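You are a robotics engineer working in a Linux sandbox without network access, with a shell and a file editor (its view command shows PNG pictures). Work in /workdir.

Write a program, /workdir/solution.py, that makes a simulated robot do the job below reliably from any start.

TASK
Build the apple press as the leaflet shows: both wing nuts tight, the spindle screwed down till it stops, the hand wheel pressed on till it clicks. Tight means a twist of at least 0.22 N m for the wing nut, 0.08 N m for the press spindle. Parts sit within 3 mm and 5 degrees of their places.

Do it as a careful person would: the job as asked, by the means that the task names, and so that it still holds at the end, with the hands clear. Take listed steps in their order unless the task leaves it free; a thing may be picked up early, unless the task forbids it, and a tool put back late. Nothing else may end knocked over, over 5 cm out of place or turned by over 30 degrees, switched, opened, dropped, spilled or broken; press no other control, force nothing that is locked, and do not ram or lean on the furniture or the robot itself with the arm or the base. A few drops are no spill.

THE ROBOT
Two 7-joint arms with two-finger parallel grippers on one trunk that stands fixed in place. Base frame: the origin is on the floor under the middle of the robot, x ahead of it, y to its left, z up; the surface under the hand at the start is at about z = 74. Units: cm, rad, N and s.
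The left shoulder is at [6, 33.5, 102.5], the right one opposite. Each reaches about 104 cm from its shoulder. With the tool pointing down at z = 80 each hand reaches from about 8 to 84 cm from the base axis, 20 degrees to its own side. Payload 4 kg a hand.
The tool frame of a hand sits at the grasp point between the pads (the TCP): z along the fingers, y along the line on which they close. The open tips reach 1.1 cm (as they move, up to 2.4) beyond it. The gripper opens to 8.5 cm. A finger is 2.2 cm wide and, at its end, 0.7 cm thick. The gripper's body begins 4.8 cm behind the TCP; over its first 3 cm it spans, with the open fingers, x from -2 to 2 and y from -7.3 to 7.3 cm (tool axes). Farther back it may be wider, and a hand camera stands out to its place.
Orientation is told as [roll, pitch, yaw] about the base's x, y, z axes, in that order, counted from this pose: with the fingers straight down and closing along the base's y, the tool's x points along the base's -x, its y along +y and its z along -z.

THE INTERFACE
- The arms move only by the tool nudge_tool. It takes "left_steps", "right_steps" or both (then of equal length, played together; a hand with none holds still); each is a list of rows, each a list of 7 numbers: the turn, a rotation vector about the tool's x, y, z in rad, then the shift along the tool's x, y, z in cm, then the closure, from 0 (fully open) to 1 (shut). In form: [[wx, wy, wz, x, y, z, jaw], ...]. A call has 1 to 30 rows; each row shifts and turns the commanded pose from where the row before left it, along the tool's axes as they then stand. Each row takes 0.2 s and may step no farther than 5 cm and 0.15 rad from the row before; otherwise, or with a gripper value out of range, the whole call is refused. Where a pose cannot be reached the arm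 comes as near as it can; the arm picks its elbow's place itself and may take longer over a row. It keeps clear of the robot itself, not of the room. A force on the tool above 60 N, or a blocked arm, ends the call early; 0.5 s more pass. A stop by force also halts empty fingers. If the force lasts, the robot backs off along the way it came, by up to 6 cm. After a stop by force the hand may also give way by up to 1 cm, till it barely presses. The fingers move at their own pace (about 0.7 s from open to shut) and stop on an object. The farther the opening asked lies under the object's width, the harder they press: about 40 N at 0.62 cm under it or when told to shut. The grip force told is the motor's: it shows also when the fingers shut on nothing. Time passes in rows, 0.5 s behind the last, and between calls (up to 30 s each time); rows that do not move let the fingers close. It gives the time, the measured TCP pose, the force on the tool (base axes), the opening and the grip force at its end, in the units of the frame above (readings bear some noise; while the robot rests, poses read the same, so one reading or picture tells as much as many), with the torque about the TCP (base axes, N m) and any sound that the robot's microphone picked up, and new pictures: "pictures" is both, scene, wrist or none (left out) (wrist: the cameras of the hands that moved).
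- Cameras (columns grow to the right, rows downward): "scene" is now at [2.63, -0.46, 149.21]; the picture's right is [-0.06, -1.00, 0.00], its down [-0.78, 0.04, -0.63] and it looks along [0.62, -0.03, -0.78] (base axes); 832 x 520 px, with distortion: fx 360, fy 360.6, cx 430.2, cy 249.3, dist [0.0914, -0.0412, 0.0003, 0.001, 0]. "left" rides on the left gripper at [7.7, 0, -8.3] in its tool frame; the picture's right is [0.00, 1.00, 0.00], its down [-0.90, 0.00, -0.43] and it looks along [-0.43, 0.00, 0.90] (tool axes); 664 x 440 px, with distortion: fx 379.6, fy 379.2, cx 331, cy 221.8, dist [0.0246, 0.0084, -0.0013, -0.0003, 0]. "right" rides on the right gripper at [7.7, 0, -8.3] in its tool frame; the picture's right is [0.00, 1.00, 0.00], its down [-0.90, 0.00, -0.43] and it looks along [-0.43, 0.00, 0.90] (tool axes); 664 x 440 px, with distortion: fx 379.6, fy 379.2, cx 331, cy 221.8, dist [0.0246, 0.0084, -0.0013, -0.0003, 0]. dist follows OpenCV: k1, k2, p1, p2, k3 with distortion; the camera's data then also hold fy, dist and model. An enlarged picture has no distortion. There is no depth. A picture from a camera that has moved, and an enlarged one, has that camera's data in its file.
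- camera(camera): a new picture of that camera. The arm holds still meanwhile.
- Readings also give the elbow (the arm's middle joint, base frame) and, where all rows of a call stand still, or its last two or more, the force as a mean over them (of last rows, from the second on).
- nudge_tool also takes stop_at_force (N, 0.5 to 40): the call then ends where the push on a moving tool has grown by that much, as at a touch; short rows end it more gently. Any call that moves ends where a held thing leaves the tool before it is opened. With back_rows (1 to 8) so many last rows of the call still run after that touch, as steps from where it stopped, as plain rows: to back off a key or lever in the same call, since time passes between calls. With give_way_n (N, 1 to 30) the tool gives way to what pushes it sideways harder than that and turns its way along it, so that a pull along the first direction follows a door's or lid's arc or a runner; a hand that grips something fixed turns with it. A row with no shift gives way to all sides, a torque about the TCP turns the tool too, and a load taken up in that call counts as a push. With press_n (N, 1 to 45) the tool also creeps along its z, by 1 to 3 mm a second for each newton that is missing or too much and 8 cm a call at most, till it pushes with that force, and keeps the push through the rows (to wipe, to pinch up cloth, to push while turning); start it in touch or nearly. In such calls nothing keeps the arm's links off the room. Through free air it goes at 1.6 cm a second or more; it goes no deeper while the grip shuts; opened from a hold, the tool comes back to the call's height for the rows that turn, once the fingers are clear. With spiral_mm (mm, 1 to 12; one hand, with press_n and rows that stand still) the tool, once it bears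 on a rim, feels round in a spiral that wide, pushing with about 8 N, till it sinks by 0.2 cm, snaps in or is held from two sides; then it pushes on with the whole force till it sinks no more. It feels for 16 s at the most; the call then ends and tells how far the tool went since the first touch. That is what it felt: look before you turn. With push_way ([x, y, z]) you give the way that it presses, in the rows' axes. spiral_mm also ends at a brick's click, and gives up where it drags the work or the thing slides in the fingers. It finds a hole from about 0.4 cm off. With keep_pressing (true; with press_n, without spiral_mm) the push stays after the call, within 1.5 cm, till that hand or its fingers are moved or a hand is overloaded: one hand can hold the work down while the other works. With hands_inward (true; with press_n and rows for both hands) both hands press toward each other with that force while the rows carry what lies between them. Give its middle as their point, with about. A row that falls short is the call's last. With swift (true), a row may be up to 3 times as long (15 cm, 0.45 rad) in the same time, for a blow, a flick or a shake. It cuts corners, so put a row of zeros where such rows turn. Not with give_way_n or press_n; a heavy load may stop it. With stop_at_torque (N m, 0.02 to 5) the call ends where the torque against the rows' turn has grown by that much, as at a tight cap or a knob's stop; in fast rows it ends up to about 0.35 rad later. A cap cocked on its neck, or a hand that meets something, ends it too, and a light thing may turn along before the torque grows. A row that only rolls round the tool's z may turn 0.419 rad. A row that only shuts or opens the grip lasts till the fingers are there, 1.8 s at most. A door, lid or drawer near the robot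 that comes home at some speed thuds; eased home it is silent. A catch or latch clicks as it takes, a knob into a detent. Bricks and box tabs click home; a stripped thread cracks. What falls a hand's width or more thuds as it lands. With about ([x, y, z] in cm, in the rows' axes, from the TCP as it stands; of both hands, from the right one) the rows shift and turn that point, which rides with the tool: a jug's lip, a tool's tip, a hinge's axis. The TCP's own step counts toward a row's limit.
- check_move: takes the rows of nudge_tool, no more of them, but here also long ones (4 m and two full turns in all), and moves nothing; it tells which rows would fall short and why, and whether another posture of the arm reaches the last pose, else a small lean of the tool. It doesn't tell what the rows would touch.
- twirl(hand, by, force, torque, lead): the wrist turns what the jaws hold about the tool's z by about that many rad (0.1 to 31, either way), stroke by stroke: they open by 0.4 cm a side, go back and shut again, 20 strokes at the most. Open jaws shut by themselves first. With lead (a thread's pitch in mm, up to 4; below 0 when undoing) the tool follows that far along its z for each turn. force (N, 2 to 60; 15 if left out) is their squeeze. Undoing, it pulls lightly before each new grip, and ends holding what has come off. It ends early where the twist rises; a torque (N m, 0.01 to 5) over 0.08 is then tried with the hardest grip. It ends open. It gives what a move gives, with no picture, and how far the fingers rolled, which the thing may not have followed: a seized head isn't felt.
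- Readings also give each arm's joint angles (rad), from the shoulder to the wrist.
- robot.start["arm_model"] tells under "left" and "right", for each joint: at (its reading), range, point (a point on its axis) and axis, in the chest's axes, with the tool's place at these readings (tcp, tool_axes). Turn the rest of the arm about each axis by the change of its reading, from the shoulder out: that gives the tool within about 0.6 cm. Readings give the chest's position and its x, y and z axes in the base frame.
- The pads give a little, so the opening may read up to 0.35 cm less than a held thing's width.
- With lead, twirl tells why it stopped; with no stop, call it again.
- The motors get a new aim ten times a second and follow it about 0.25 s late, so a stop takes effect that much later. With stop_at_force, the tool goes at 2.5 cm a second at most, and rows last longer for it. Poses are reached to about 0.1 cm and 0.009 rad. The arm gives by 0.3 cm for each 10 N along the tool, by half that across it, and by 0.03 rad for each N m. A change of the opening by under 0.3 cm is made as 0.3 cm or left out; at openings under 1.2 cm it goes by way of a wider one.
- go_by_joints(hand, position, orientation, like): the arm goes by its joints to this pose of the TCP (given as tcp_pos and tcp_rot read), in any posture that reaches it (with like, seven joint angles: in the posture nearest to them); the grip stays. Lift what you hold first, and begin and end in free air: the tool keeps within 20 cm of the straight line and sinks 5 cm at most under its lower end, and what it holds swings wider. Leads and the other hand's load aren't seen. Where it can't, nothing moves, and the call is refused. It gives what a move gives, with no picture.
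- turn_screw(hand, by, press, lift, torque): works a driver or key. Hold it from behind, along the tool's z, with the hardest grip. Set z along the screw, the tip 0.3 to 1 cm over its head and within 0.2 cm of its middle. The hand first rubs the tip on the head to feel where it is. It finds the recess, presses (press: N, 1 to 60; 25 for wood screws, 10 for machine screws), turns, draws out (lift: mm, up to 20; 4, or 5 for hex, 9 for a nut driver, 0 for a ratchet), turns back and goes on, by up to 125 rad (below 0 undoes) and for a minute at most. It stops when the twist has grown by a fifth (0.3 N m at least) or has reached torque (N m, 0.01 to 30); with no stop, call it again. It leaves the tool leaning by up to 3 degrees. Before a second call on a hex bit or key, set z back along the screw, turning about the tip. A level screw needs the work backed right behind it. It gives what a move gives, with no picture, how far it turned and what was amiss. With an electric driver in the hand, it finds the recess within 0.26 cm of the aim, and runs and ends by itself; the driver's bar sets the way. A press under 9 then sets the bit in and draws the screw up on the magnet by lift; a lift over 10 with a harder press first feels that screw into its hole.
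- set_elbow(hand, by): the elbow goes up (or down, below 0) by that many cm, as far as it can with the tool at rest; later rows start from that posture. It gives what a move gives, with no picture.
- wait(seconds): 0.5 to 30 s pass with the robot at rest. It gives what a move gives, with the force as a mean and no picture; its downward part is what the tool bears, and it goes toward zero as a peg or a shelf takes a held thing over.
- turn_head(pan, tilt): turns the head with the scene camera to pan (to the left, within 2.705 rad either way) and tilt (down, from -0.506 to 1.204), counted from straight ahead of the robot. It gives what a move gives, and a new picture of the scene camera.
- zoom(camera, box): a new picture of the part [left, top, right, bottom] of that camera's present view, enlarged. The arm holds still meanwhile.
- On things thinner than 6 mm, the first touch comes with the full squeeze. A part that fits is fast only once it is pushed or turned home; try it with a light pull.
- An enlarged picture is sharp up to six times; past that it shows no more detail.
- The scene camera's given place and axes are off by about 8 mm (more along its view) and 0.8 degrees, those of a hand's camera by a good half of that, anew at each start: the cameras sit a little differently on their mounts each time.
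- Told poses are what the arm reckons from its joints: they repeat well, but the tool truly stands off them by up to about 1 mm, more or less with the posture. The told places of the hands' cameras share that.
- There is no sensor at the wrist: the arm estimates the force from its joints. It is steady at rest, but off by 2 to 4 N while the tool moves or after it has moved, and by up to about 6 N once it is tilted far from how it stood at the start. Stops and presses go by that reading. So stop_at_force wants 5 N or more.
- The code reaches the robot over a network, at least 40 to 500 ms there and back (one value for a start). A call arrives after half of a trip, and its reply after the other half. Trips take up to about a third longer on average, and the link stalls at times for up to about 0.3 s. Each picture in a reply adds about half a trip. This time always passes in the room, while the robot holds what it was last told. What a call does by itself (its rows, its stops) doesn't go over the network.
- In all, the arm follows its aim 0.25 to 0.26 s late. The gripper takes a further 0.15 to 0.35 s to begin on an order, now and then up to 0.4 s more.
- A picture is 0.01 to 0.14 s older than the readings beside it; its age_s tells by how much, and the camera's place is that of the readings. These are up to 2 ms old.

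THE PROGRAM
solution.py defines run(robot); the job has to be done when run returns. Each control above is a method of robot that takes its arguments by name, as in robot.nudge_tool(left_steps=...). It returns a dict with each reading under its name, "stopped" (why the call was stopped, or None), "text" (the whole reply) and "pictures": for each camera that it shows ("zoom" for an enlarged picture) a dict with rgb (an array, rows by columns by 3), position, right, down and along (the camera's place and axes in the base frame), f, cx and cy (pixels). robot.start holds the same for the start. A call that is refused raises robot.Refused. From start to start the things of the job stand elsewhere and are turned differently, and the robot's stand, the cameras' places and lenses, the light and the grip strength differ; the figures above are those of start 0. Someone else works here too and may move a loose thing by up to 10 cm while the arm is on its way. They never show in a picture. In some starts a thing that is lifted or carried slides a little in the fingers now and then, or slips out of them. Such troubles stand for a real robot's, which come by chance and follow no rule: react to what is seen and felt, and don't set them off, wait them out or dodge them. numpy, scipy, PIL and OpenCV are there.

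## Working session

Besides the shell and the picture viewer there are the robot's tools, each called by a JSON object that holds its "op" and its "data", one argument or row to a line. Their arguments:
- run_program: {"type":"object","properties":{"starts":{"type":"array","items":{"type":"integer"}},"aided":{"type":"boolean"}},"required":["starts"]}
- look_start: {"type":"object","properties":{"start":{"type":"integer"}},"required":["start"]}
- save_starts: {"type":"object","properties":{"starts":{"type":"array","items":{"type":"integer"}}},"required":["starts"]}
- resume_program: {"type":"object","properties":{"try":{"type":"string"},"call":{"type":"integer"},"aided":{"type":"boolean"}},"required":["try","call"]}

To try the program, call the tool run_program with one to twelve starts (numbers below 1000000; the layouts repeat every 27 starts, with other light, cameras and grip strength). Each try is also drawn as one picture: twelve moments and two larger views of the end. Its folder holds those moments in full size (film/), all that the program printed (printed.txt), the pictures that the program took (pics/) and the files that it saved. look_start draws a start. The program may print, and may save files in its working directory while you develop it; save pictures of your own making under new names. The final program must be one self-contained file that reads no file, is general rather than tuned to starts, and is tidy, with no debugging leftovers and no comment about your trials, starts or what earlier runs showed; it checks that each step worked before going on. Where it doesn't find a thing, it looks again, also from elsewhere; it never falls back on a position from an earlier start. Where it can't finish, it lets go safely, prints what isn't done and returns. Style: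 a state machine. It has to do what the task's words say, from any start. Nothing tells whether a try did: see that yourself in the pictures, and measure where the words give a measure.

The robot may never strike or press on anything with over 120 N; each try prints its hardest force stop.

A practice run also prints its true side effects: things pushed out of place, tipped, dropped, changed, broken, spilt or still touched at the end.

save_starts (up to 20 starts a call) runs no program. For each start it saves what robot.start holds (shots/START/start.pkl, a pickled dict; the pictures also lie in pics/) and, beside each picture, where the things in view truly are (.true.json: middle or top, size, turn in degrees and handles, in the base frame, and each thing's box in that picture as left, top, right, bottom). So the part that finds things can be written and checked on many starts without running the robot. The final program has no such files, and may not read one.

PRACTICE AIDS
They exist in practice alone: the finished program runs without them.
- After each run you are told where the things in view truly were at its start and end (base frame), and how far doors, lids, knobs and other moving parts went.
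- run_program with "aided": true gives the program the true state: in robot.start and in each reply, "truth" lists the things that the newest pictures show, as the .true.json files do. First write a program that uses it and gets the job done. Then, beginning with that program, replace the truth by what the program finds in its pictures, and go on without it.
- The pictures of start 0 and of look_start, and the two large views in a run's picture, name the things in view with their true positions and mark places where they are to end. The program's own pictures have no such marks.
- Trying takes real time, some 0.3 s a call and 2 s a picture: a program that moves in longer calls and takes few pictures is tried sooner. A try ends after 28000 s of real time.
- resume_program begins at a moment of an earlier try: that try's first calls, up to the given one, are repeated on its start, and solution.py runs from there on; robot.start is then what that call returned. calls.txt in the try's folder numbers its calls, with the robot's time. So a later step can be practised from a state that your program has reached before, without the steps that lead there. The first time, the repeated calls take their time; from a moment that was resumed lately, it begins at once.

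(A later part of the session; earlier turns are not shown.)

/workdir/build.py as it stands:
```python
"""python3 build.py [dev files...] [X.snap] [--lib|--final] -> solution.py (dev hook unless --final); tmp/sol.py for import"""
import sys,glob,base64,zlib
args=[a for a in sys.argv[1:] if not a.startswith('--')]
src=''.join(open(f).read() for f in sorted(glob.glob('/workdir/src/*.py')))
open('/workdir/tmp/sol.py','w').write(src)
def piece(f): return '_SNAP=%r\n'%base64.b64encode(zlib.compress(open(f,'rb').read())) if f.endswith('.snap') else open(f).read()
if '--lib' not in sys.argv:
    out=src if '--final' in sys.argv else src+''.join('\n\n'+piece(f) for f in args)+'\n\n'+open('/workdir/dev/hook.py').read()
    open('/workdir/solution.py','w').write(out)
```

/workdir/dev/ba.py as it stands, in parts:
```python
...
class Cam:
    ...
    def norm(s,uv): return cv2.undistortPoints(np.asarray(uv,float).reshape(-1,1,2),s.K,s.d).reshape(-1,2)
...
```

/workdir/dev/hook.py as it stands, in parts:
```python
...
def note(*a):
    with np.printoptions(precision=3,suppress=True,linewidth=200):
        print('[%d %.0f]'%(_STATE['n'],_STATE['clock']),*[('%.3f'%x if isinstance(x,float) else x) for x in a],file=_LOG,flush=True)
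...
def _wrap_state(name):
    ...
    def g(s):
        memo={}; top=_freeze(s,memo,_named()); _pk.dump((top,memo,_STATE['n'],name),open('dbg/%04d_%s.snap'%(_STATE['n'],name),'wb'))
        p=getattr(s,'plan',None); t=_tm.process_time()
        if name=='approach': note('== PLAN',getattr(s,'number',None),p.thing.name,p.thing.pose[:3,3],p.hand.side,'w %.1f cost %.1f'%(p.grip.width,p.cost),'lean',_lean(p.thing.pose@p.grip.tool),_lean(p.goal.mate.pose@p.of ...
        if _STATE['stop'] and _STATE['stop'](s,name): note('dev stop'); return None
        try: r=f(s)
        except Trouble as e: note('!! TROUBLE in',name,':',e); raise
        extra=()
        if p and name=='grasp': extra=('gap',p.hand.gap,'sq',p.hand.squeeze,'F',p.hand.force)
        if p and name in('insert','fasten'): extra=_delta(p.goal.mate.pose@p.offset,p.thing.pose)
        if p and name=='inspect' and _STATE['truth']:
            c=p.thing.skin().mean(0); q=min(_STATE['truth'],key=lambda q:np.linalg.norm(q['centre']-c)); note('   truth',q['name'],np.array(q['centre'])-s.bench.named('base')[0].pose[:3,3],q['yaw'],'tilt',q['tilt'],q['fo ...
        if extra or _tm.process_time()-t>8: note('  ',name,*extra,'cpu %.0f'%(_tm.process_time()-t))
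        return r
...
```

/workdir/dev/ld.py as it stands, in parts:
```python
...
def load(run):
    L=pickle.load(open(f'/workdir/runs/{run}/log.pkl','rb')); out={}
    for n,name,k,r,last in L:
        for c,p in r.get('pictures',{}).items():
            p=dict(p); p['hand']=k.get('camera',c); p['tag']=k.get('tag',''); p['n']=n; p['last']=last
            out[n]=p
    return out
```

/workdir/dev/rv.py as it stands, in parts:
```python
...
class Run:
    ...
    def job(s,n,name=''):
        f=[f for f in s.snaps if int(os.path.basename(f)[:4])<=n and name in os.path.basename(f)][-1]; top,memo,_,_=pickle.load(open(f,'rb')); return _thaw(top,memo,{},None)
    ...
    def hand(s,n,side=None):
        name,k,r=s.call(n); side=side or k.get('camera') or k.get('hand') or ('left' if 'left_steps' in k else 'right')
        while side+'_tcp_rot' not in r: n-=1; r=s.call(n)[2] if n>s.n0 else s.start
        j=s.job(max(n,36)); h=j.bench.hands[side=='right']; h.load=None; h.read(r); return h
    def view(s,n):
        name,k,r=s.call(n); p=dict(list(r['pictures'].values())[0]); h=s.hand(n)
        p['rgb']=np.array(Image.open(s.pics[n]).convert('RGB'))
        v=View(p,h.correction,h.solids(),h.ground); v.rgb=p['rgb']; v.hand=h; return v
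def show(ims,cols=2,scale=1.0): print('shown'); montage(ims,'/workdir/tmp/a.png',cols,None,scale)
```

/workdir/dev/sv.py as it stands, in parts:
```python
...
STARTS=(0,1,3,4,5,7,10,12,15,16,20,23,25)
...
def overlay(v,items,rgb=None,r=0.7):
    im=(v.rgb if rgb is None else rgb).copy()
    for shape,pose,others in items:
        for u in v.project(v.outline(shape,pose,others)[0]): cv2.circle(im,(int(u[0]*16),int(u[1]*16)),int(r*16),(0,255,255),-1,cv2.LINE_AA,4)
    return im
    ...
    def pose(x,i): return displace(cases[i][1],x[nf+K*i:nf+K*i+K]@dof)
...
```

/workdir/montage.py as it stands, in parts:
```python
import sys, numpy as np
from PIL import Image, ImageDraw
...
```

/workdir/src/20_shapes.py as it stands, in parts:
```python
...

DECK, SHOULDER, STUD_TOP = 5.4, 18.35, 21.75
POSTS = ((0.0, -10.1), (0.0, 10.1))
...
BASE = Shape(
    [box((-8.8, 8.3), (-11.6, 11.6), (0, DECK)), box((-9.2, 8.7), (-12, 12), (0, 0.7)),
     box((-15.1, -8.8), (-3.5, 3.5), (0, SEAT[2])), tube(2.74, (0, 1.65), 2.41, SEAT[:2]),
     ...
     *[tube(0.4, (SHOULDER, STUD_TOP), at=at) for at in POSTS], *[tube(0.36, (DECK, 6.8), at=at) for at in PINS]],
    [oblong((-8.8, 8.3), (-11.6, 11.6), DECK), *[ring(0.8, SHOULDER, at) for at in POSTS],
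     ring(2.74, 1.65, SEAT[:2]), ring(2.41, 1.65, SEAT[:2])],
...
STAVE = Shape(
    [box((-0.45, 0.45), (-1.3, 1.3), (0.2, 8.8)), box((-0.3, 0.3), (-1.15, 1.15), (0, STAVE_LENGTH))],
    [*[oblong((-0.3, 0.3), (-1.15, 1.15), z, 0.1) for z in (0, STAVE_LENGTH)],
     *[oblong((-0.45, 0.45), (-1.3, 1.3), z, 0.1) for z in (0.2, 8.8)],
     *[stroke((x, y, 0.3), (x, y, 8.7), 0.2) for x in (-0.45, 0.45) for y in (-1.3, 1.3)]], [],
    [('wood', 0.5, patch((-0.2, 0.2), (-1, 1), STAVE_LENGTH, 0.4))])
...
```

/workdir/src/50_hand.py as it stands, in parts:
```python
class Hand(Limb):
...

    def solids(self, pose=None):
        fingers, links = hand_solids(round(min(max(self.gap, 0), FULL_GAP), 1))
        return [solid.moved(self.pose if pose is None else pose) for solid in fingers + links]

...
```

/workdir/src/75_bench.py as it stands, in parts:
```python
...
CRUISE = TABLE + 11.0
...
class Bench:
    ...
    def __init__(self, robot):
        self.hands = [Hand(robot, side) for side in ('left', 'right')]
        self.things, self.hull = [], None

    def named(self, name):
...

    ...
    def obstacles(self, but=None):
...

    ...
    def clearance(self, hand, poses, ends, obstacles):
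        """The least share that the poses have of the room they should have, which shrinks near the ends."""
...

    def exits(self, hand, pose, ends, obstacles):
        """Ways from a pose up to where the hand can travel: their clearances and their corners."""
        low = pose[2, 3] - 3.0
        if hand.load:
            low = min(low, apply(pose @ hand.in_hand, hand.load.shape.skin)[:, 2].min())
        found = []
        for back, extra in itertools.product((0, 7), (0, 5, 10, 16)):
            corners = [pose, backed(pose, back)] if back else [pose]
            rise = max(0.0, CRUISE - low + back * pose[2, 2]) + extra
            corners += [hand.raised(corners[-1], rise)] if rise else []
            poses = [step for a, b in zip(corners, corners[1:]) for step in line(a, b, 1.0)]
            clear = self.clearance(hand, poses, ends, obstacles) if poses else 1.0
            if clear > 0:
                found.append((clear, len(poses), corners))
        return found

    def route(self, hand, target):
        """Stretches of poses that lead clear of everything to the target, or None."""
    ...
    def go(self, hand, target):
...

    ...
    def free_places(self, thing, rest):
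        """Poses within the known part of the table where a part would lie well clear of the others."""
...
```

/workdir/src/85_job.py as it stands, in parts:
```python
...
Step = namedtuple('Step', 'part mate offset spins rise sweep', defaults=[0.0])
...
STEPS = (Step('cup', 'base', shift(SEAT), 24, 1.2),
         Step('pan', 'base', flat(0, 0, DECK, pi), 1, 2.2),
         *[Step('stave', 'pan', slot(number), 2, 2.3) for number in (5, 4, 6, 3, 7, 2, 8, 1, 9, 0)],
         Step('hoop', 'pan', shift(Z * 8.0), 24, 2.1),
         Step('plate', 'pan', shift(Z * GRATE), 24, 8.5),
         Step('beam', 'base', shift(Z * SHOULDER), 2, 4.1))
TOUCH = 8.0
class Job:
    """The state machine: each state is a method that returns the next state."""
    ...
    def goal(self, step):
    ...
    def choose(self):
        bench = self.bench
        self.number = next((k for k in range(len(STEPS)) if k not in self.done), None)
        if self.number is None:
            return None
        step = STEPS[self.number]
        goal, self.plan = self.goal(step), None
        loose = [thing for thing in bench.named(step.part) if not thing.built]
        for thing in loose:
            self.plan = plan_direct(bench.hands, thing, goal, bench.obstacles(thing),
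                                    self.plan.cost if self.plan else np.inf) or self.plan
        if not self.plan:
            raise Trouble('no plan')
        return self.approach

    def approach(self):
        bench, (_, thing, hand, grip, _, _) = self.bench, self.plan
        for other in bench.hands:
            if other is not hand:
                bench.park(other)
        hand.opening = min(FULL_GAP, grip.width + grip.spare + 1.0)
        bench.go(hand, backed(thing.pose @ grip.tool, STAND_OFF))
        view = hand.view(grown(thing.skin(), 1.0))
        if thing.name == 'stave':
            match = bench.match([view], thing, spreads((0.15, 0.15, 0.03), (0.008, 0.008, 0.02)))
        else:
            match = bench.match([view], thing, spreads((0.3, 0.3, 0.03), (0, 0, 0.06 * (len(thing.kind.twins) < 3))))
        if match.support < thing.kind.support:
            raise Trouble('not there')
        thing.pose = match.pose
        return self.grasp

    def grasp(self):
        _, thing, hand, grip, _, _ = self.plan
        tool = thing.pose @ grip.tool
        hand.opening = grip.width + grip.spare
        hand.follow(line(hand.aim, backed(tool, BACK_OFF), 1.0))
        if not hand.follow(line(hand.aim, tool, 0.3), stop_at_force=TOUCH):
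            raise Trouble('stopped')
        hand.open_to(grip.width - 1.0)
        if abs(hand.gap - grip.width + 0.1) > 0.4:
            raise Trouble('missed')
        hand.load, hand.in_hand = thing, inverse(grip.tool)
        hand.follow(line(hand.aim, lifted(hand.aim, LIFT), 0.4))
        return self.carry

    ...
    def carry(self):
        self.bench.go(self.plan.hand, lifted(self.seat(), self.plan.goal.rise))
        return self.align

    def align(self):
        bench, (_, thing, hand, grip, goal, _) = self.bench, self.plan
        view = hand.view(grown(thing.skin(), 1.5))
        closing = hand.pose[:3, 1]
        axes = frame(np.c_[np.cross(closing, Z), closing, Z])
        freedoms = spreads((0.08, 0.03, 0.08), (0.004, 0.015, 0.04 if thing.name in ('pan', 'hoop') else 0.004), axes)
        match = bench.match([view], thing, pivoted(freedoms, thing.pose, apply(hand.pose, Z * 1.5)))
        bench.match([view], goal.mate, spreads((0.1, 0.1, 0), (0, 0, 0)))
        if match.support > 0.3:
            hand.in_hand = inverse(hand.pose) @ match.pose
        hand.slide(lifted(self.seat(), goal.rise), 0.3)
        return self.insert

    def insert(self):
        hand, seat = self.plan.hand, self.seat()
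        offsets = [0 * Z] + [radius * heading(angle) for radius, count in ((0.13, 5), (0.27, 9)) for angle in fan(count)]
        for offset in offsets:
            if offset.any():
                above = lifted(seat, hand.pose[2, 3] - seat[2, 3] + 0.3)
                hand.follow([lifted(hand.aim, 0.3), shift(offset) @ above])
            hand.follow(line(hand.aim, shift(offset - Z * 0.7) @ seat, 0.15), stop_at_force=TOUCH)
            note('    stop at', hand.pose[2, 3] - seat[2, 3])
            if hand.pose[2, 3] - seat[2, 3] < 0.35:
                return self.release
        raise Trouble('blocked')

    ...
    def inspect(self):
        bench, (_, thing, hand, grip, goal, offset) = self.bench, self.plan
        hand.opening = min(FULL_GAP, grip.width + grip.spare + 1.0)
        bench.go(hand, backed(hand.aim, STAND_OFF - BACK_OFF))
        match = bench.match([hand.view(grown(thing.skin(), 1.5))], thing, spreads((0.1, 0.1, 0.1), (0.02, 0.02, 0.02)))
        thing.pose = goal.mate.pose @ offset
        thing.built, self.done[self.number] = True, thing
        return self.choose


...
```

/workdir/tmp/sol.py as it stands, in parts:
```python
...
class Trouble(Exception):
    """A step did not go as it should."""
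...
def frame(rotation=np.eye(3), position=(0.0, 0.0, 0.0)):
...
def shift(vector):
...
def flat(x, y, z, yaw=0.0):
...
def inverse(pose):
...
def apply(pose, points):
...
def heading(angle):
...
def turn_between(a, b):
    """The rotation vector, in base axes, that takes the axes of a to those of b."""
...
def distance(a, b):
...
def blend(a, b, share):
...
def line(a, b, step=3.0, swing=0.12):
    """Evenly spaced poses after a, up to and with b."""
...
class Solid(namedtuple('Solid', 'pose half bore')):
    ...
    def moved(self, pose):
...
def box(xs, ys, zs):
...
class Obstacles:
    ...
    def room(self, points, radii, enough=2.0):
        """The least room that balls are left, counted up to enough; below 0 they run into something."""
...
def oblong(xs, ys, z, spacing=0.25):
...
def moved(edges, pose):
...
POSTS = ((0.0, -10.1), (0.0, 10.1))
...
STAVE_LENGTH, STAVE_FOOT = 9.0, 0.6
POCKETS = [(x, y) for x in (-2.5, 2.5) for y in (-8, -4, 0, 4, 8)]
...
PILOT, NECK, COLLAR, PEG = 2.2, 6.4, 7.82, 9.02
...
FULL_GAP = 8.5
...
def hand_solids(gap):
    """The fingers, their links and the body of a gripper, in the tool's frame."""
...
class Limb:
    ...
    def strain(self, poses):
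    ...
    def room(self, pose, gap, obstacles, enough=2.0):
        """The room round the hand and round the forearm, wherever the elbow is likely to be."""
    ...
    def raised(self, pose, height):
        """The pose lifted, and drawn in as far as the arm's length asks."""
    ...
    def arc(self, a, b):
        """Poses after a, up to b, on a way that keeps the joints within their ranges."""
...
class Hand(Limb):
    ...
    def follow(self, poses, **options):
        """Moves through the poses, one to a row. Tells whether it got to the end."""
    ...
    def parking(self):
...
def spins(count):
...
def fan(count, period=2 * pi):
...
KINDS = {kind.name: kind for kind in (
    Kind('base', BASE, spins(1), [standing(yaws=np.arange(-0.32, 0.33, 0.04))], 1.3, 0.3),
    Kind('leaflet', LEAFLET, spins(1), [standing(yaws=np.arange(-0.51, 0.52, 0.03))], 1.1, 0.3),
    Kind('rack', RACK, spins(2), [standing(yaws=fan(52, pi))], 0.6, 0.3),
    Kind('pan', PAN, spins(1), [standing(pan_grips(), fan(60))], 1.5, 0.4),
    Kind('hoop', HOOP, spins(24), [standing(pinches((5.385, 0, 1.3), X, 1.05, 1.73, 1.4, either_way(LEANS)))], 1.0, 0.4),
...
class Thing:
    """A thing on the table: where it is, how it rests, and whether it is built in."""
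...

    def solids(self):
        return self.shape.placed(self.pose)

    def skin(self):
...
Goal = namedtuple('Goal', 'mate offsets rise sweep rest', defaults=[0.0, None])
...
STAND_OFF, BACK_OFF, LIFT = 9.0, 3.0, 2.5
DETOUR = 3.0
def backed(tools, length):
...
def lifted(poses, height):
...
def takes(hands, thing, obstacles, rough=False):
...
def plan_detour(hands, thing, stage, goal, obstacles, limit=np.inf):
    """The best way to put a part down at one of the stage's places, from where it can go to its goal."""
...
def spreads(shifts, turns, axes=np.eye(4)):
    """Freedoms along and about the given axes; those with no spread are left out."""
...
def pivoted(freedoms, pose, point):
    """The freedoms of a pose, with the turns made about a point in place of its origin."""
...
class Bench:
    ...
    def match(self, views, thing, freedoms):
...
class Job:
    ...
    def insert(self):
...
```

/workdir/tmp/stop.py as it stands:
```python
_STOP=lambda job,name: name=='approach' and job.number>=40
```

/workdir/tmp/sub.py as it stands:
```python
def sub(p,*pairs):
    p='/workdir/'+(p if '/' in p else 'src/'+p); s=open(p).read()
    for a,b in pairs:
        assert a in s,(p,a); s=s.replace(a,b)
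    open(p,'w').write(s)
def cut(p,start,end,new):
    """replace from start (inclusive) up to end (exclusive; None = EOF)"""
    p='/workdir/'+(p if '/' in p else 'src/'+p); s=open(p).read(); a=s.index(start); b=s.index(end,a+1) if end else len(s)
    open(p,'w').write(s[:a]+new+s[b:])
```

```bash
cd /workdir; ls runs | tail -1; grep -v ' find \|<nudge_tool> stopped in row.*FORCE' runs/013*/log.txt | cut -c1-150 | sed 's/  */ /g'
```

```text
013_start10
[54 0] == PLAN 1 pan [72.871 -8.533 74. ] left w 0.4 cost 0.1 lean 22 22 
[58 126] match pan sup 0.89 n 501 d [-0.242 -0.127 -0.054] deg [ 0. 0. -0.3]
[62 136] grasp gap 0.280 sq 45.100 F [-1.3 -0.6 -4. ] cpu 0
[66 145] match pan sup 0.77 n 180 d [ 0.28 -0.687 0.047] deg [-0.4 -0.1 -5.7]
[66 145] match base sup 0.72 n 120 d [-0.121 -0.171 0. ] deg [0. 0. 0.]
[68 152] stop at 0.130
[68 152] insert d [-0.062 -0.146 0.118] deg [-0.2 0. -0. ] cpu 0
[72 157] match pan sup 0.86 n 525 d [-0.079 -0.124 -0.023] deg [-0.4 0. -0. ]
[72 157] truth juice pan [-1.481 0.088 6.9 ] -90.000 tilt 0 [79.6, 82.2]
[72 157] == PLAN 2 stave [57.891 49.845 74.6 ] left w 0.9 cost 0.6 lean 28 28 
[74 163] match stave sup 0.94 n 130 d [-0.326 0.19 0.018] deg [-0.2 -0.6 0.1]
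[78 173] grasp gap 0.880 sq 49.600 F [-1.8 -0.9 -0.4] cpu 0
[82 183] match stave sup 0.46 n 117 d [-0.039 -0.118 -0.049] deg [-0.6 -0.1 0. ]
[82 183] match pan sup 0.65 n 67 d [-0.203 -0.14 0. ] deg [0. 0. 0.]
[84 189] stop at 0.296
[84 189] insert d [-0.084 -0.083 0.297] deg [-0.1 0.2 -0. ] cpu 0
[88 194] match stave sup 0.67 n 130 d [-0.072 -0.053 0.017] deg [ 0.8 -0.3 0.2]
[88 194] truth basket stave [ 5.119 0.088 10.5 ] 90.000 tilt 0 [80.0, 89.0]
[88 194] == PLAN 3 stave [62.89 49.933 74.6 ] left w 0.9 cost 0.9 lean 12 12 
[92 204] match stave sup 0.92 n 132 d [-0.362 0.174 0.002] deg [-0.2 -0.5 0.1]
[96 213] grasp gap 0.880 sq 50.100 F [-0.1 0.2 -2.4] cpu 0
[101 223] match stave sup 0.60 n 131 d [-0.007 0.04 -0.007] deg [ 0.3 -0.2 -0.1]
[101 223] match pan sup 0.81 n 93 d [-0.093 0.128 0. ] deg [0. 0. 0.]
[103 229] stop at 0.158
[103 229] insert d [-0.058 0.027 0.158] deg [ 0. 0. -0.2] cpu 0
[107 234] match stave sup 0.97 n 130 d [-0.031 0.049 0.039] deg [-0.1 -0. 0.1]
[107 234] truth basket stave [ 4.119 -3.212 10.5 ] -126.000 tilt 0 [80.0, 89.0]
[107 234] == PLAN 4 stave [57.961 45.846 74.6 ] left w 0.9 cost 0.1 lean 8 8 
[110 240] match stave sup 0.92 n 133 d [-0.327 0.18 -0.003] deg [-0.1 -0.7 0.1]
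[114 249] grasp gap 0.880 sq 50.000 F [ 0.3 -0.7 -1. ] cpu 0
[119 261] match stave sup 0.41 n 132 d [-0.062 0.008 0.005] deg [-0.3 -0. 0. ]
[119 261] match pan sup 0.94 n 119 d [-0.155 -0.18 0. ] deg [0. 0. 0.]
[121 266] stop at 0.706
[123 270] stop at 0.696
[125 273] stop at 0.696
[127 277] stop at 0.696
[129 280] stop at 0.696
[131 284] stop at 0.706
[133 287] stop at 0.676
[135 290] stop at 0.696
[137 293] stop at 0.696
[139 297] stop at 0.676
[141 300] stop at 0.686
[143 304] stop at 0.696
[145 307] stop at 0.676
[147 310] stop at 0.686
[149 314] stop at 0.686
[149 314] !! TROUBLE in insert : blocked
[149 314] END
[149 314] cpu 7.155
```

```bash
cd /workdir; cd runs/013_start10/dbg; python3 /workdir/montage.py /workdir/tmp/a.png 3 0.8 0082.jpg 0101.jpg 0119.jpg
```

```text
(no output)
```

View /workdir/tmp/a.png

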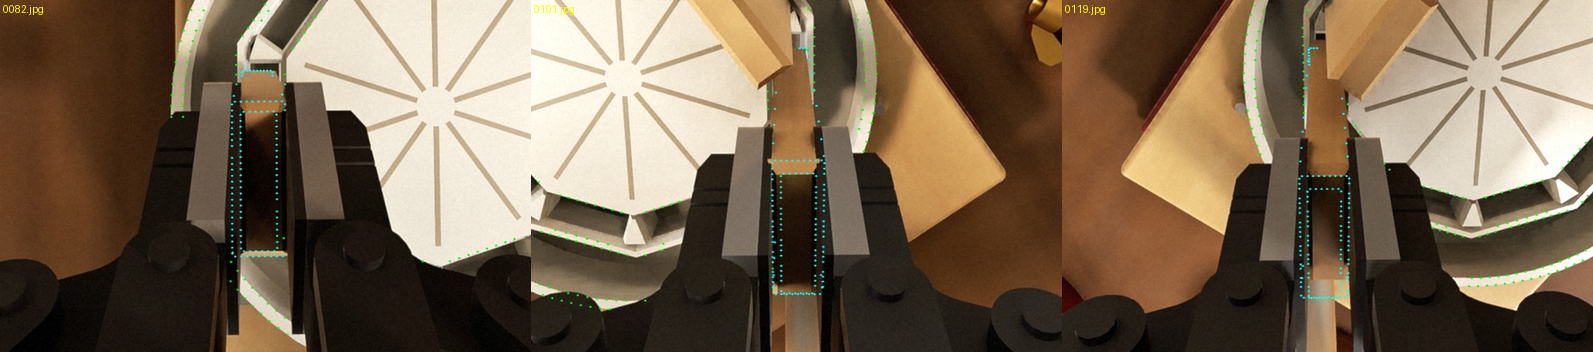

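```bash
cd /workdir; cat > tmp/ed.py <<'E'
from sub import *
sub('20_shapes.py',("DECK, SHOULDER, STUD_TOP = 5.4,","DECK, SHOULDER, STUD_TOP = 5.6,"),("[oblong((-8.8, 8.3), (-11.6, 11.6), DECK),","[oblong((-8.8, 8.3), (-11.6, 11.6), DECK - 0.2),"),("box((-8.8, 8.3), (-11.6, 11.6), (0, DECK))","box((-8.8, 8.3), (-11.6, 11.6), (0, DECK - 0.17))"))
sub('50_hand.py',("        fingers, links = hand_solids(round(min(max(self.gap, 0), FULL_GAP), 1))\n        return [solid.moved(self.pose if pose is None else pose) for solid in fingers + links]",
"        fingers, links = hand_solids(round(min(max(self.gap - 0.3, 0), FULL_GAP), 1))\n        return [solid.moved(self.pose) for solid in fingers + links]"),("def solids(self, pose=None):","def solids(self):"))
E
cd tmp; python3 ed.py; cd ..; python3 build.py --lib; rm tmp/a.png; python3 - <<'E'
import sys; sys.path.insert(0,'/workdir/dev')
from rv import *
R=Run('013_start10'); ims=[]
for n in (82,101,119):
    j=R.job(n,'align'); v=R.view(n); th=j.plan.thing; hand=j.plan.hand; closing = hand.pose[:3, 1]; axes = frame(np.c_[np.cross(closing, Z), closing, Z])
    fr=pivoted(spreads((0.08, 0.02, 0.3), (0.003, 0.015,0.003), axes),th.pose,apply(hand.pose,Z*1.5))
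    m=j.bench.match([v],th,fr); print(m.support,m.count,axes[:3,:3].T@(m.pose[:3,3]-th.pose[:3,3]),np.degrees(axes[:3,:3].T@turn_between(th.pose,m.pose)))
    im=overlay(v,[(STAVE,m.pose,j.bench.solids(th))],(255*(v.rgb/255)**.5).astype(np.uint8)); ims.append(cv2.resize(im[40:400,232:432],None,fx=2,fy=2))
show(ims,3,1)
E
```

```text
0.7811939211067893 67 [-0.119  0.045 -0.072] [-0.03   0.595  0.01 ]
0.47799648899220476 79 [ 0.042 -0.01  -0.333] [-0.048  0.717  0.021]
0.5689493794741931 86 [-0.029  0.033 -0.529] [ 0.102  0.71  -0.019]
shown
```

View /workdir/tmp/a.png

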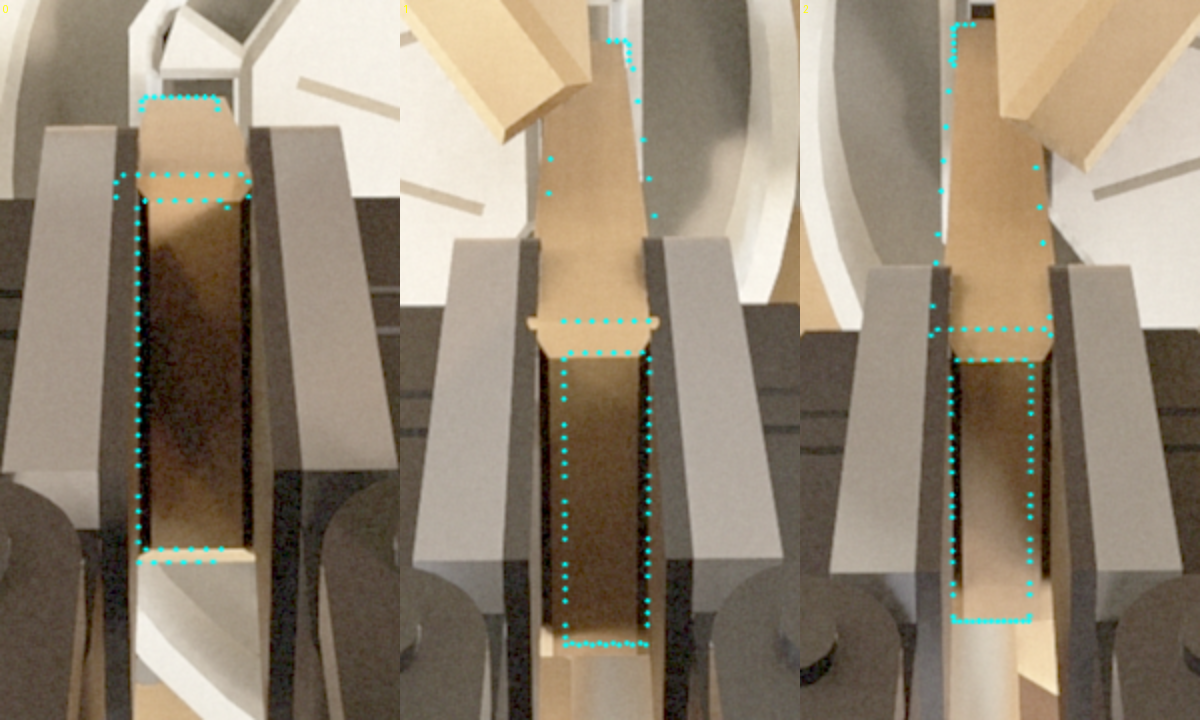

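```bash
cd /workdir; cat > tmp/ed.py <<'E'
from sub import *
sub('85_job.py',("(5, 4, 6, 3, 7, 2, 8, 1, 9, 0)","(5, 3, 7, 4, 6, 2, 8, 1, 9, 0)"),
("""         Step('beam', 'base', shift(Z * SHOULDER), 2, 4.1))""","""         Step('beam', 'base', shift(Z * SHOULDER), 2, 4.1),
         *[Step('nut', 'base', shift((*at, STUD_TOP - 0.2)), 24, 0.8, 1.6) for at in POSTS],
         Step('spindle', 'base', shift(Z * 18.15), 24, 2.8, 1.6),
         Step('wheel', 'spindle', shift(Z * COLLAR), 24, 1.8))"""),
("""        if not self.plan:
            raise Trouble('no plan')
        return self.approach
""","""        if not self.plan or self.plan.cost > DETOUR + 2:
            for thing in sorted(loose, key=lambda thing: takes(bench.hands, thing, bench.obstacles(thing)).costs.min())[:3]:
                for stage in self.stages(thing):
                    self.plan = plan_detour(bench.hands, thing, stage, goal, bench.obstacles(thing),
                                            self.plan.cost if self.plan else np.inf) or self.plan
        if not self.plan:
            raise Trouble('no plan')
        return self.approach

    def stages(self, thing):
        \"\"\"Places where a part can be put down, to be taken again in another way.\"\"\"
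        if thing.name == 'stave':
            free = [step.offset @ spins(2) for k, step in enumerate(STEPS)
                    if step.part == 'stave' and k > self.number and k not in self.done]
            return [Goal(self.bench.named('pan')[0], np.reshape(free, (-1, 4, 4)), 2.3, rest=thing.kind.rests[0])]
        return [Goal(self.bench, self.bench.free_places(thing, rest), 1.5, rest=rest) for rest in thing.kind.rests[:2]]
"""),
("""        bench.match([view], goal.mate, spreads((0.1, 0.1, 0), (0, 0, 0)))
        if match.support > 0.3:""","""        if goal.mate is not bench:
            bench.match([view], goal.mate, spreads((0.1, 0.1, 0), (0, 0, 0)))
        if match.support > 0.5 and thing.name != 'stave':"""),
("spreads((0.08, 0.03, 0.08), (0.004, 0.015,","spreads((0.08, 0.02, 0.25), (0.004, 0.015,"),
("seat[2, 3] < 0.35:","seat[2, 3] < {'stave': 1.15, 'cup': 0.3}.get(self.plan.thing.name, 0.9):"),
("""        thing.built, self.done[self.number] = True, thing
""","""        if goal.rest:
            thing.rest = goal.rest
        else:
            thing.built, self.done[self.number] = True, thing
"""))
sub('75_bench.py',("        self.things, self.hull = [], None\n","        self.things, self.hull, self.pose = [], None, np.eye(4)\n"))
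sub('dev/hook.py',("        try: r=f(s)\n","        nominal=p and p.thing.pose\n        try: r=f(s)\n"),
("        if extra or _tm","""        if p and name=='align' and _STATE['truth']:
            k=apply(nominal,(p.thing.shape.skin.min(0)+p.thing.shape.skin.max(0))/2); q=min(_STATE['truth'],key=lambda q:np.linalg.norm(q['centre']-k)); note('   truth in hand',q['name'],q['centre']-k,'tilt',q['tilt'])
        if extra or _tm"""),("c=p.thing.skin().mean(0); q","c=apply(p.thing.pose,(p.thing.shape.skin.min(0)+p.thing.shape.skin.max(0))/2); q"),("np.array(q['centre'])-s.bench.named('base')[0].pose[:3,3]","q['centre']-c"))
E
cd tmp; python3 ed.py; cd ..; python3 build.py --lib
cat > dev/offline.py <<'E'
"""plans the whole job on the stored layouts, with routes; python3 dev/offline.py [starts]"""
import sys; sys.path.insert(0,'/workdir/dev')
from sv import *
F=pickle.load(open('/workdir/tmp/found.pkl','rb'))
class Rb: start=pickle.load(open('/workdir/shots/0/start.pkl','rb'))
def lean(T): return round(np.degrees(acos(min(1,-T[2,2]))))
def setup(s):
    j=Job(Rb); b=j.bench
    for k,L in F[s].items():
        for T in L: b.things.append(Thing(KINDS[k],T))
    b.hull=cv2.convexHull(np.float32([t.pose[:2,3] for t in b.things]))
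    b.things+=[Thing(KINDS['stave'],b.named('rack')[0].pose@flat(x,y,STAVE_FOOT)) for x,y in POCKETS]
    for h in b.hands: h.aim=h.pose=h.parking()
    return j
def play(j,out):
    b=j.bench
    for _ in range(45):
        try:
            if not j.choose(): break
        except Trouble as e:
            out.append('%s:---'%STEPS[j.number].part); st=STEPS[j.number]; th=[t for t in b.named(st.part) if not t.built][0]
            th.pose=b.named(st.mate)[0].pose@st.offset; th.built=True; j.done[j.number]=th; continue
        p=j.plan; th=p.thing; h=p.hand; T=p.goal.mate.pose@p.offset; flag=''
        for o in b.hands:
            if o is not h: o.aim=o.parking()
        h.gap=h.opening=min(8.5,p.grip.width+p.grip.spare+1)
        if b.route(h,backed(th.pose@p.grip.tool,STAND_OFF)) is None: flag+='!A'
        h.aim=lifted(th.pose@p.grip.tool,LIFT); h.load,h.in_hand=th,inverse(p.grip.tool); h.gap=h.opening=p.grip.width
        if b.route(h,lifted(T@p.grip.tool,p.goal.rise)) is None: flag+='!C'
        out.append('%s%s:%s%d/%d%s=%.1f%s'%(th.name[:2],'*' if p.goal.rest else '',h.side[0].upper(),lean(th.pose@p.grip.tool),lean(T@p.grip.tool),'e' if p.grip.width==2.6 else 'r' if p.grip.rough else '',p.cost,flag))
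        h.load=None; th.pose=T; h.aim=backed(T@p.grip.tool,STAND_OFF)
        if p.goal.rest: th.rest=p.goal.rest
        else:
            th.built=True; j.done[j.number]=th
            if th.name=='spindle': th.pose=lifted(T,-2)
            if th.name=='nut': th.pose=lifted(T,-1.2)
if __name__=='__main__':
  for s in [int(a) for a in sys.argv[1:]] or STARTS:
    t=time.time(); j=setup(s); out=[]; play(j,out)
    print(s,j.bench.named('base')[0].pose[:2,3].round(),' '.join(out),'%.0fs'%(time.time()-t),flush=True)
E
export OMP_NUM_THREADS=1 OPENBLAS_NUM_THREADS=1; (python3 dev/offline.py 0 1 3 4 5 7 10 > tmp/o1.txt 2>&1 &  python3 dev/offline.py 12 15 16 20 23 25 > tmp/o2.txt 2>&1; wait); cat tmp/o1.txt tmp/o2.txt
```

```text
0 [68. -5.] cu:R0/0=0.0 pa:R15/15=0.1 st:R40/40=0.6 st:R12/12=0.5 st:L12/12=0.7 st:R15/15=0.5 st:L15/15=1.0 st:L18/18=0.6 st:L12/12=0.3 st:L12/12=0.3 st:L4/4=0.7 st:L12/12=0.3 ho:L15/15=1.1 pl:L22/22=0.1 be:R28/28=0.9 nu:R22/68=4.6 nut:--- sp:R41/42=1.3 wh:R22/22=0.9 13s
1 [68.  5.] cu:R8/8=0.0 pa:R0/0=0.0 st:L34/34=0.8 st:L12/12=1.1 st:L4/4=0.3 st*:L0/0=3.9 st:R15/15=0.9 st:L12/12=0.4 st:L8/8=0.1 st:L4/4=0.0 st:L4/4=0.0 st:L0/0=0.0 st:L0/0=0.0 ho:L0/0=1.0 pl:L15/15=0.1 be:L28/28=0.8 nu:L28/62=3.6 nu*:R0/0r=7.6 nu:R28/62=1.9 sp:R23/60=0.9 wh:R28/28=1.0 26s
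3 [73.  5.] cu:R8/8=0.0 pa:R15/15=0.1 st*:L12/12=3.7 st:L28/28e=0.6 st*:L15/15=3.8 st:L34/34e=0.7 st:L12/12=0.8 stave:--- st:L15/15=1.4!C st:L15/15=0.5 st:L12/12=0.3 st:L12/12=0.3 st:L8/8=0.5 st:L8/8=0.4 ho:L15/15=1.2 pl:L22/22=0.1 be:L40/40=1.6 nu:R22/68=2.1 nu:L34/56=2.9 spindle:--- wh:R46/46=1.4 18s
4 [68.  5.] cu:R0/0=0.0 pa:R15/15=0.1 st:L34/34=0.8 st:L12/12=1.1 st:L4/4=0.2 st*:L0/0=3.9 st:R15/15=0.9 st:L12/12=0.4!C st:L8/8=0.1 st:L4/4=0.0 st:L4/4=0.0 st:L0/0=0.0 st:L0/0=0.0 ho:L0/0=1.0 pl:L15/15=0.1 be:L28/28=0.8 nu*:R22/22=6.8 nu:R28/62=1.9 nu*:R28/28r=10.0 nu:R28/62=1.9 sp*:R39/40=4.4 sp:R22/60=0.8 wh:R22/22=1.0 23s
5 [68. 10.] cu:R8/8=0.0 pa*:R0/0=3.1 pa:R15/15=0.1 st:L34/34=0.6 st:L15/15e=0.5 st:L4/4=0.1 st:L15/15=1.7 st:L12/12=0.2 st:L8/8=0.1 st:L0/0=0.0 st:L4/4=0.0 st:L0/0=0.0 st:L0/0=0.0 ho:L0/0=1.0 pl:L15/15=0.1 be:L28/28=0.7 nu:R28/62=1.9 nu:R28/62=1.8 sp:R23/60=0.9 wh:R28/28=1.0 17s
7 [68. 15.] cu:R8/8=0.0 pan:--- st:L28/28=0.6 st:L4/4=0.4 st:L4/4=0.1 st:L12/12=0.9 st:L8/8=0.1 st:L4/4=0.0 st:L0/0=0.0 st:L0/0=0.0 st:L0/0=0.0 st:L0/0=0.0 ho:L15/15=1.1 pl:L8/8=0.0 be:L22/22=0.7 nu:L34/56=3.3 nu*:R22/22r=7.8 nu:R22/68=1.9 sp*:R7/8=4.0 sp:R22/60=0.8 wh:R34/34=1.1 20s
10 [68. 15.] cu:R8/8=0.0 pa:L22/22=0.1 st:L28/28=0.6 st:L4/4=0.3 st:L4/4=0.1 st:L12/12=0.9 st:L8/8=0.1 st:L4/4=0.0 st:L0/0=0.0 st:L0/0=0.0 st:L0/0=0.0 st:L0/0=0.0 ho:L8/8=1.0 pl:L22/22=0.1 be:L22/22=0.7 nu:R28/62=1.9 nut:--- sp:R16/67=1.0 wh:R34/34=1.2 14s
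12 [68. -5.] cu:R8/8=0.0 pa:R0/0=0.0 st:R34/34=0.7 st:R4/4=0.3 st:L12/12=0.7 st:R12/12=0.4 st:L15/15=1.0 st:R8/8=0.1 st:R12/12=0.2 st:R12/12=0.3 st:R18/18=0.6 st:L8/8=0.3 ho:L15/15=1.1 pl:L22/22=0.1 be:R28/28=0.9 nu:L28/62=1.9 nu:R28/62=1.9 sp:R23/60=0.9 wh:R15/15=0.9 13s
15 [68. 10.] cu:R15/15=0.1 pa:R15/15=0.1 st:L34/34=0.7 st:L12/12=0.6 st:L4/4=0.1 st:L12/12=1.7 st:L12/12=0.2!A st:L4/4=0.1 st:L0/0=0.0 st:L4/4=0.0 st:L0/0=0.0 st:L0/0=0.0 ho:L0/0=1.0 pl:L15/15=0.1 be:L28/28=0.7 nu:R28/62=1.9 nut:--- sp:R16/67=4.7 wh:R46/46=1.4 13s
16 [68. 15.] cu:R8/8=0.0 pa:L22/22=0.1 st:L28/28=0.6 st:L4/4=0.4 st:L4/4=0.1 st:L12/12=0.9 st:L8/8=0.1 st:L4/4=0.0 st:L0/0=0.0 st:L0/0=0.0 st:L0/0=0.0 st:L0/0=0.0 ho:L8/8=1.0 pl:L34/34=0.3 be:L22/22=0.7 nu*:L8/8=6.6!C nu:R28/62=1.9 nut:--- spindle:--- wh:R34/34=1.1 28s
20 [73. -0.] cu:R0/0=0.0 pa:R15/15=0.1 st*:L18/18=3.8 st:R28/28e=0.7 st*:R28/28=4.0 st:L40/40e=0.8 st:L12/12=1.3 stave:--- stave:--- st:L22/22=0.7 st:L15/15=0.5 st:L15/15=0.5 st:L8/8=1.2 st:L15/15=0.7!A ho:L34/34=1.3 pl:L28/28=0.2 be:L46/46=1.6 nu:R28/62=1.9 nu:R22/68=2.0 spindle:--- wh:R46/46=1.6 20s
23 [68. 10.] cu:R8/8=0.0 pa:R15/15=0.1 st:L34/34=0.7 st:L12/12=0.6 st:L4/4=0.1 st:L12/12=1.7 st:L12/12=0.2!A st:L8/8=0.1 st:L0/0=0.0 st:L4/4=0.0 st:L0/0=0.0 st:L0/0=0.0 ho:L8/8=1.0 pl:L15/15=0.1 be:L28/28=0.7 nu*:R0/0r=7.6 nu:L28/62=1.9 nu:R28/62=1.8 sp*:R14/15=3.9 sp:R22/60=0.8 wh:R46/46=1.4 35s
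25 [73.  0.] cu:R0/0=0.0 pa:R15/15=0.1 st*:L18/18=3.8 st:R28/28e=0.7 st:R12/12=2.6 st:L12/12=1.3 stave:--- stave:--- st:L22/22=0.7 st:L15/15=0.5 st:L15/15=0.4 st:L8/8=1.2 st:L15/15=0.7!A ho:L34/34=1.3 pl:L34/34=0.3 be:L46/46=1.7 nu:R28/62=1.9 nu:R28/62=1.8 sp*:R39/40=4.4 sp:R22/60=0.8 wh:R34/34=1.1 19s
```

```bash
cd /workdir; cat > tmp/ed.py <<'E'
from sub import *
cut('75_bench.py',"    def exits(","    def go(",'''    def exits(self, hand, pose, sidesteps, ends, obstacles):
        """Ways from a pose up to where the hand can travel: their clearances, lengths and corners."""
        found = []
        for first, extra in itertools.product([pose, backed(pose, 7), *[shift(step) @ pose for step in sidesteps]], (0, 5, 10, 16)):
            low = first[2, 3] - 3.0
            if hand.load:
                low = min(low, apply(first @ hand.in_hand, hand.load.shape.skin)[:, 2].min())
            rise = max(0.0, CRUISE - low) + extra
            corners = [pose] + [first] * (first is not pose) + [hand.raised(first, rise)] * bool(rise)
            poses = [step for a, b in zip(corners, corners[1:]) for step in line(a, b, 1.0)]
            clear = self.clearance(hand, poses, ends, obstacles) if poses else 1.0
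            if clear > 0:
                found.append((clear, len(poses), corners))
        return found

    def route(self, hand, target):
        """Stretches of poses that lead clear of everything to the target, or None."""
        obstacles, ends = self.obstacles(hand.load), (hand.aim, target)
        if distance(*ends) < 12 and self.clearance(hand, line(*ends, 1.0), ends, obstacles) >= 0.7:
            return [line(*ends, 2.0)]
        best, stretches = 0.0, None
        for sidesteps in ([], [length * heading(angle) + 0.3 * Z for length in (2, 5) for angle in fan(8)]):
            pairs = itertools.product(*[self.exits(hand, end, sidesteps, ends, obstacles) for end in ends])
            for (clear_up, _, up), (clear_down, _, down) in sorted(pairs, key=lambda pair: pair[0][1] + pair[1][1]):
                if min(clear_up, clear_down) <= best + 0.1 * bool(stretches):
                    continue
                across = hand.arc(up[-1], down[-1])
                halves = [blend(a, b, 0.5) for a, b in zip([up[-1], *across], across)]
                clear = min(clear_up, clear_down, self.clearance(hand, across + halves, ends, obstacles))
                if clear > best:
                    best, stretches = clear, [*[line(a, b, 2.0) for a, b in zip(up, up[1:])], across,
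                                              *[line(a, b, 2.0) for a, b in zip(down[::-1], down[-2::-1])]]
            if best > 0.5:
                break
        return stretches

    def vantage(self, hand, tool):
        """A pose with room round it, from which the hand's camera sees what lies in the grasp at tool."""
        obstacles = self.obstacles()
        poses = [lifted(backed(tool, back), up) for back, up in ((STAND_OFF, 0), (6, 3), (3, 5), (14, 0), (6, 0), (3, 2), (3, 0))]
        poses = [pose for pose in poses if hand.strain(pose)[0] < np.inf]
        return max(poses, key=lambda pose: hand.room(pose, hand.opening, obstacles, 0.8), default=backed(tool, BACK_OFF))

''')
sub('85_job.py',("bench.go(hand, backed(thing.pose @ grip.tool, STAND_OFF))","bench.go(hand, bench.vantage(hand, thing.pose @ grip.tool))"),
("        hand.follow(line(hand.aim, backed(tool, BACK_OFF), 1.0))\n","        self.bench.go(hand, backed(tool, BACK_OFF))\n"),
("""        hand.opening = min(FULL_GAP, grip.width + grip.spare + 1.0)
        bench.go(hand, backed(hand.aim, STAND_OFF - BACK_OFF))""","""        bench.go(hand, bench.vantage(hand, backed(hand.aim, -BACK_OFF)))"""),
("hand.opening = min(FULL_GAP, grip.width + grip.spare + 1.0)","hand.opening = grip.width + grip.spare"),
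("        hand.opening = grip.width + grip.spare\n        self.bench.go","        self.bench.go"))
sub('dev/offline.py',("        h.gap=h.opening=min(8.5,p.grip.width+p.grip.spare+1)\n        if b.route(h,backed(th.pose@p.grip.tool,STAND_OFF)) is None: flag+='!A'\n",
"        h.opening=p.grip.width+p.grip.spare; V=b.vantage(h,th.pose@p.grip.tool)\n        if b.route(h,V) is None: flag+='!A'\n        h.aim=V; h.gap=h.opening\n        if b.route(h,backed(th.pose@p.grip.tool,3)) is None: flag+='!G'\n"),
("h.aim=backed(T@p.grip.tool,STAND_OFF)","h.gap=h.opening=p.grip.width+p.grip.spare; h.aim=backed(T@p.grip.tool,3); V=b.vantage(h,T@p.grip.tool)\n        if b.route(h,V) is None: out[-1]+='!I'\n        h.aim=V"))
E
cd tmp; python3 ed.py; cd ..; echo "_STOP=lambda job,name: name=='approach' and job.number>=15" > tmp/stop.py; python3 build.py tmp/stop.py
export OMP_NUM_THREADS=1 OPENBLAS_NUM_THREADS=1; (python3 dev/offline.py 0 1 3 4 5 7 10 > tmp/o1.txt 2>&1 &  python3 dev/offline.py 12 15 16 20 23 25 > tmp/o2.txt 2>&1; wait); cat tmp/o1.txt tmp/o2.txt | awk '{printf "%s",$1; for(i=2;i<=NF;i++) if($i ~ /!|---|s$|Error/) printf " %s",$i; print ""}'
```

```text
0 nut:--- 19s
1 33s
3 stave:--- spindle:--- 23s
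4 29s
5 20s
7 pan:--- 30s
10 nut:--- 23s
12 18s
15 nut:--- 21s
16 nut:--- spindle:--- 39s
20 stave:--- stave:--- spindle:--- 21s
23 37s
25 stave:--- stave:--- 18s
```

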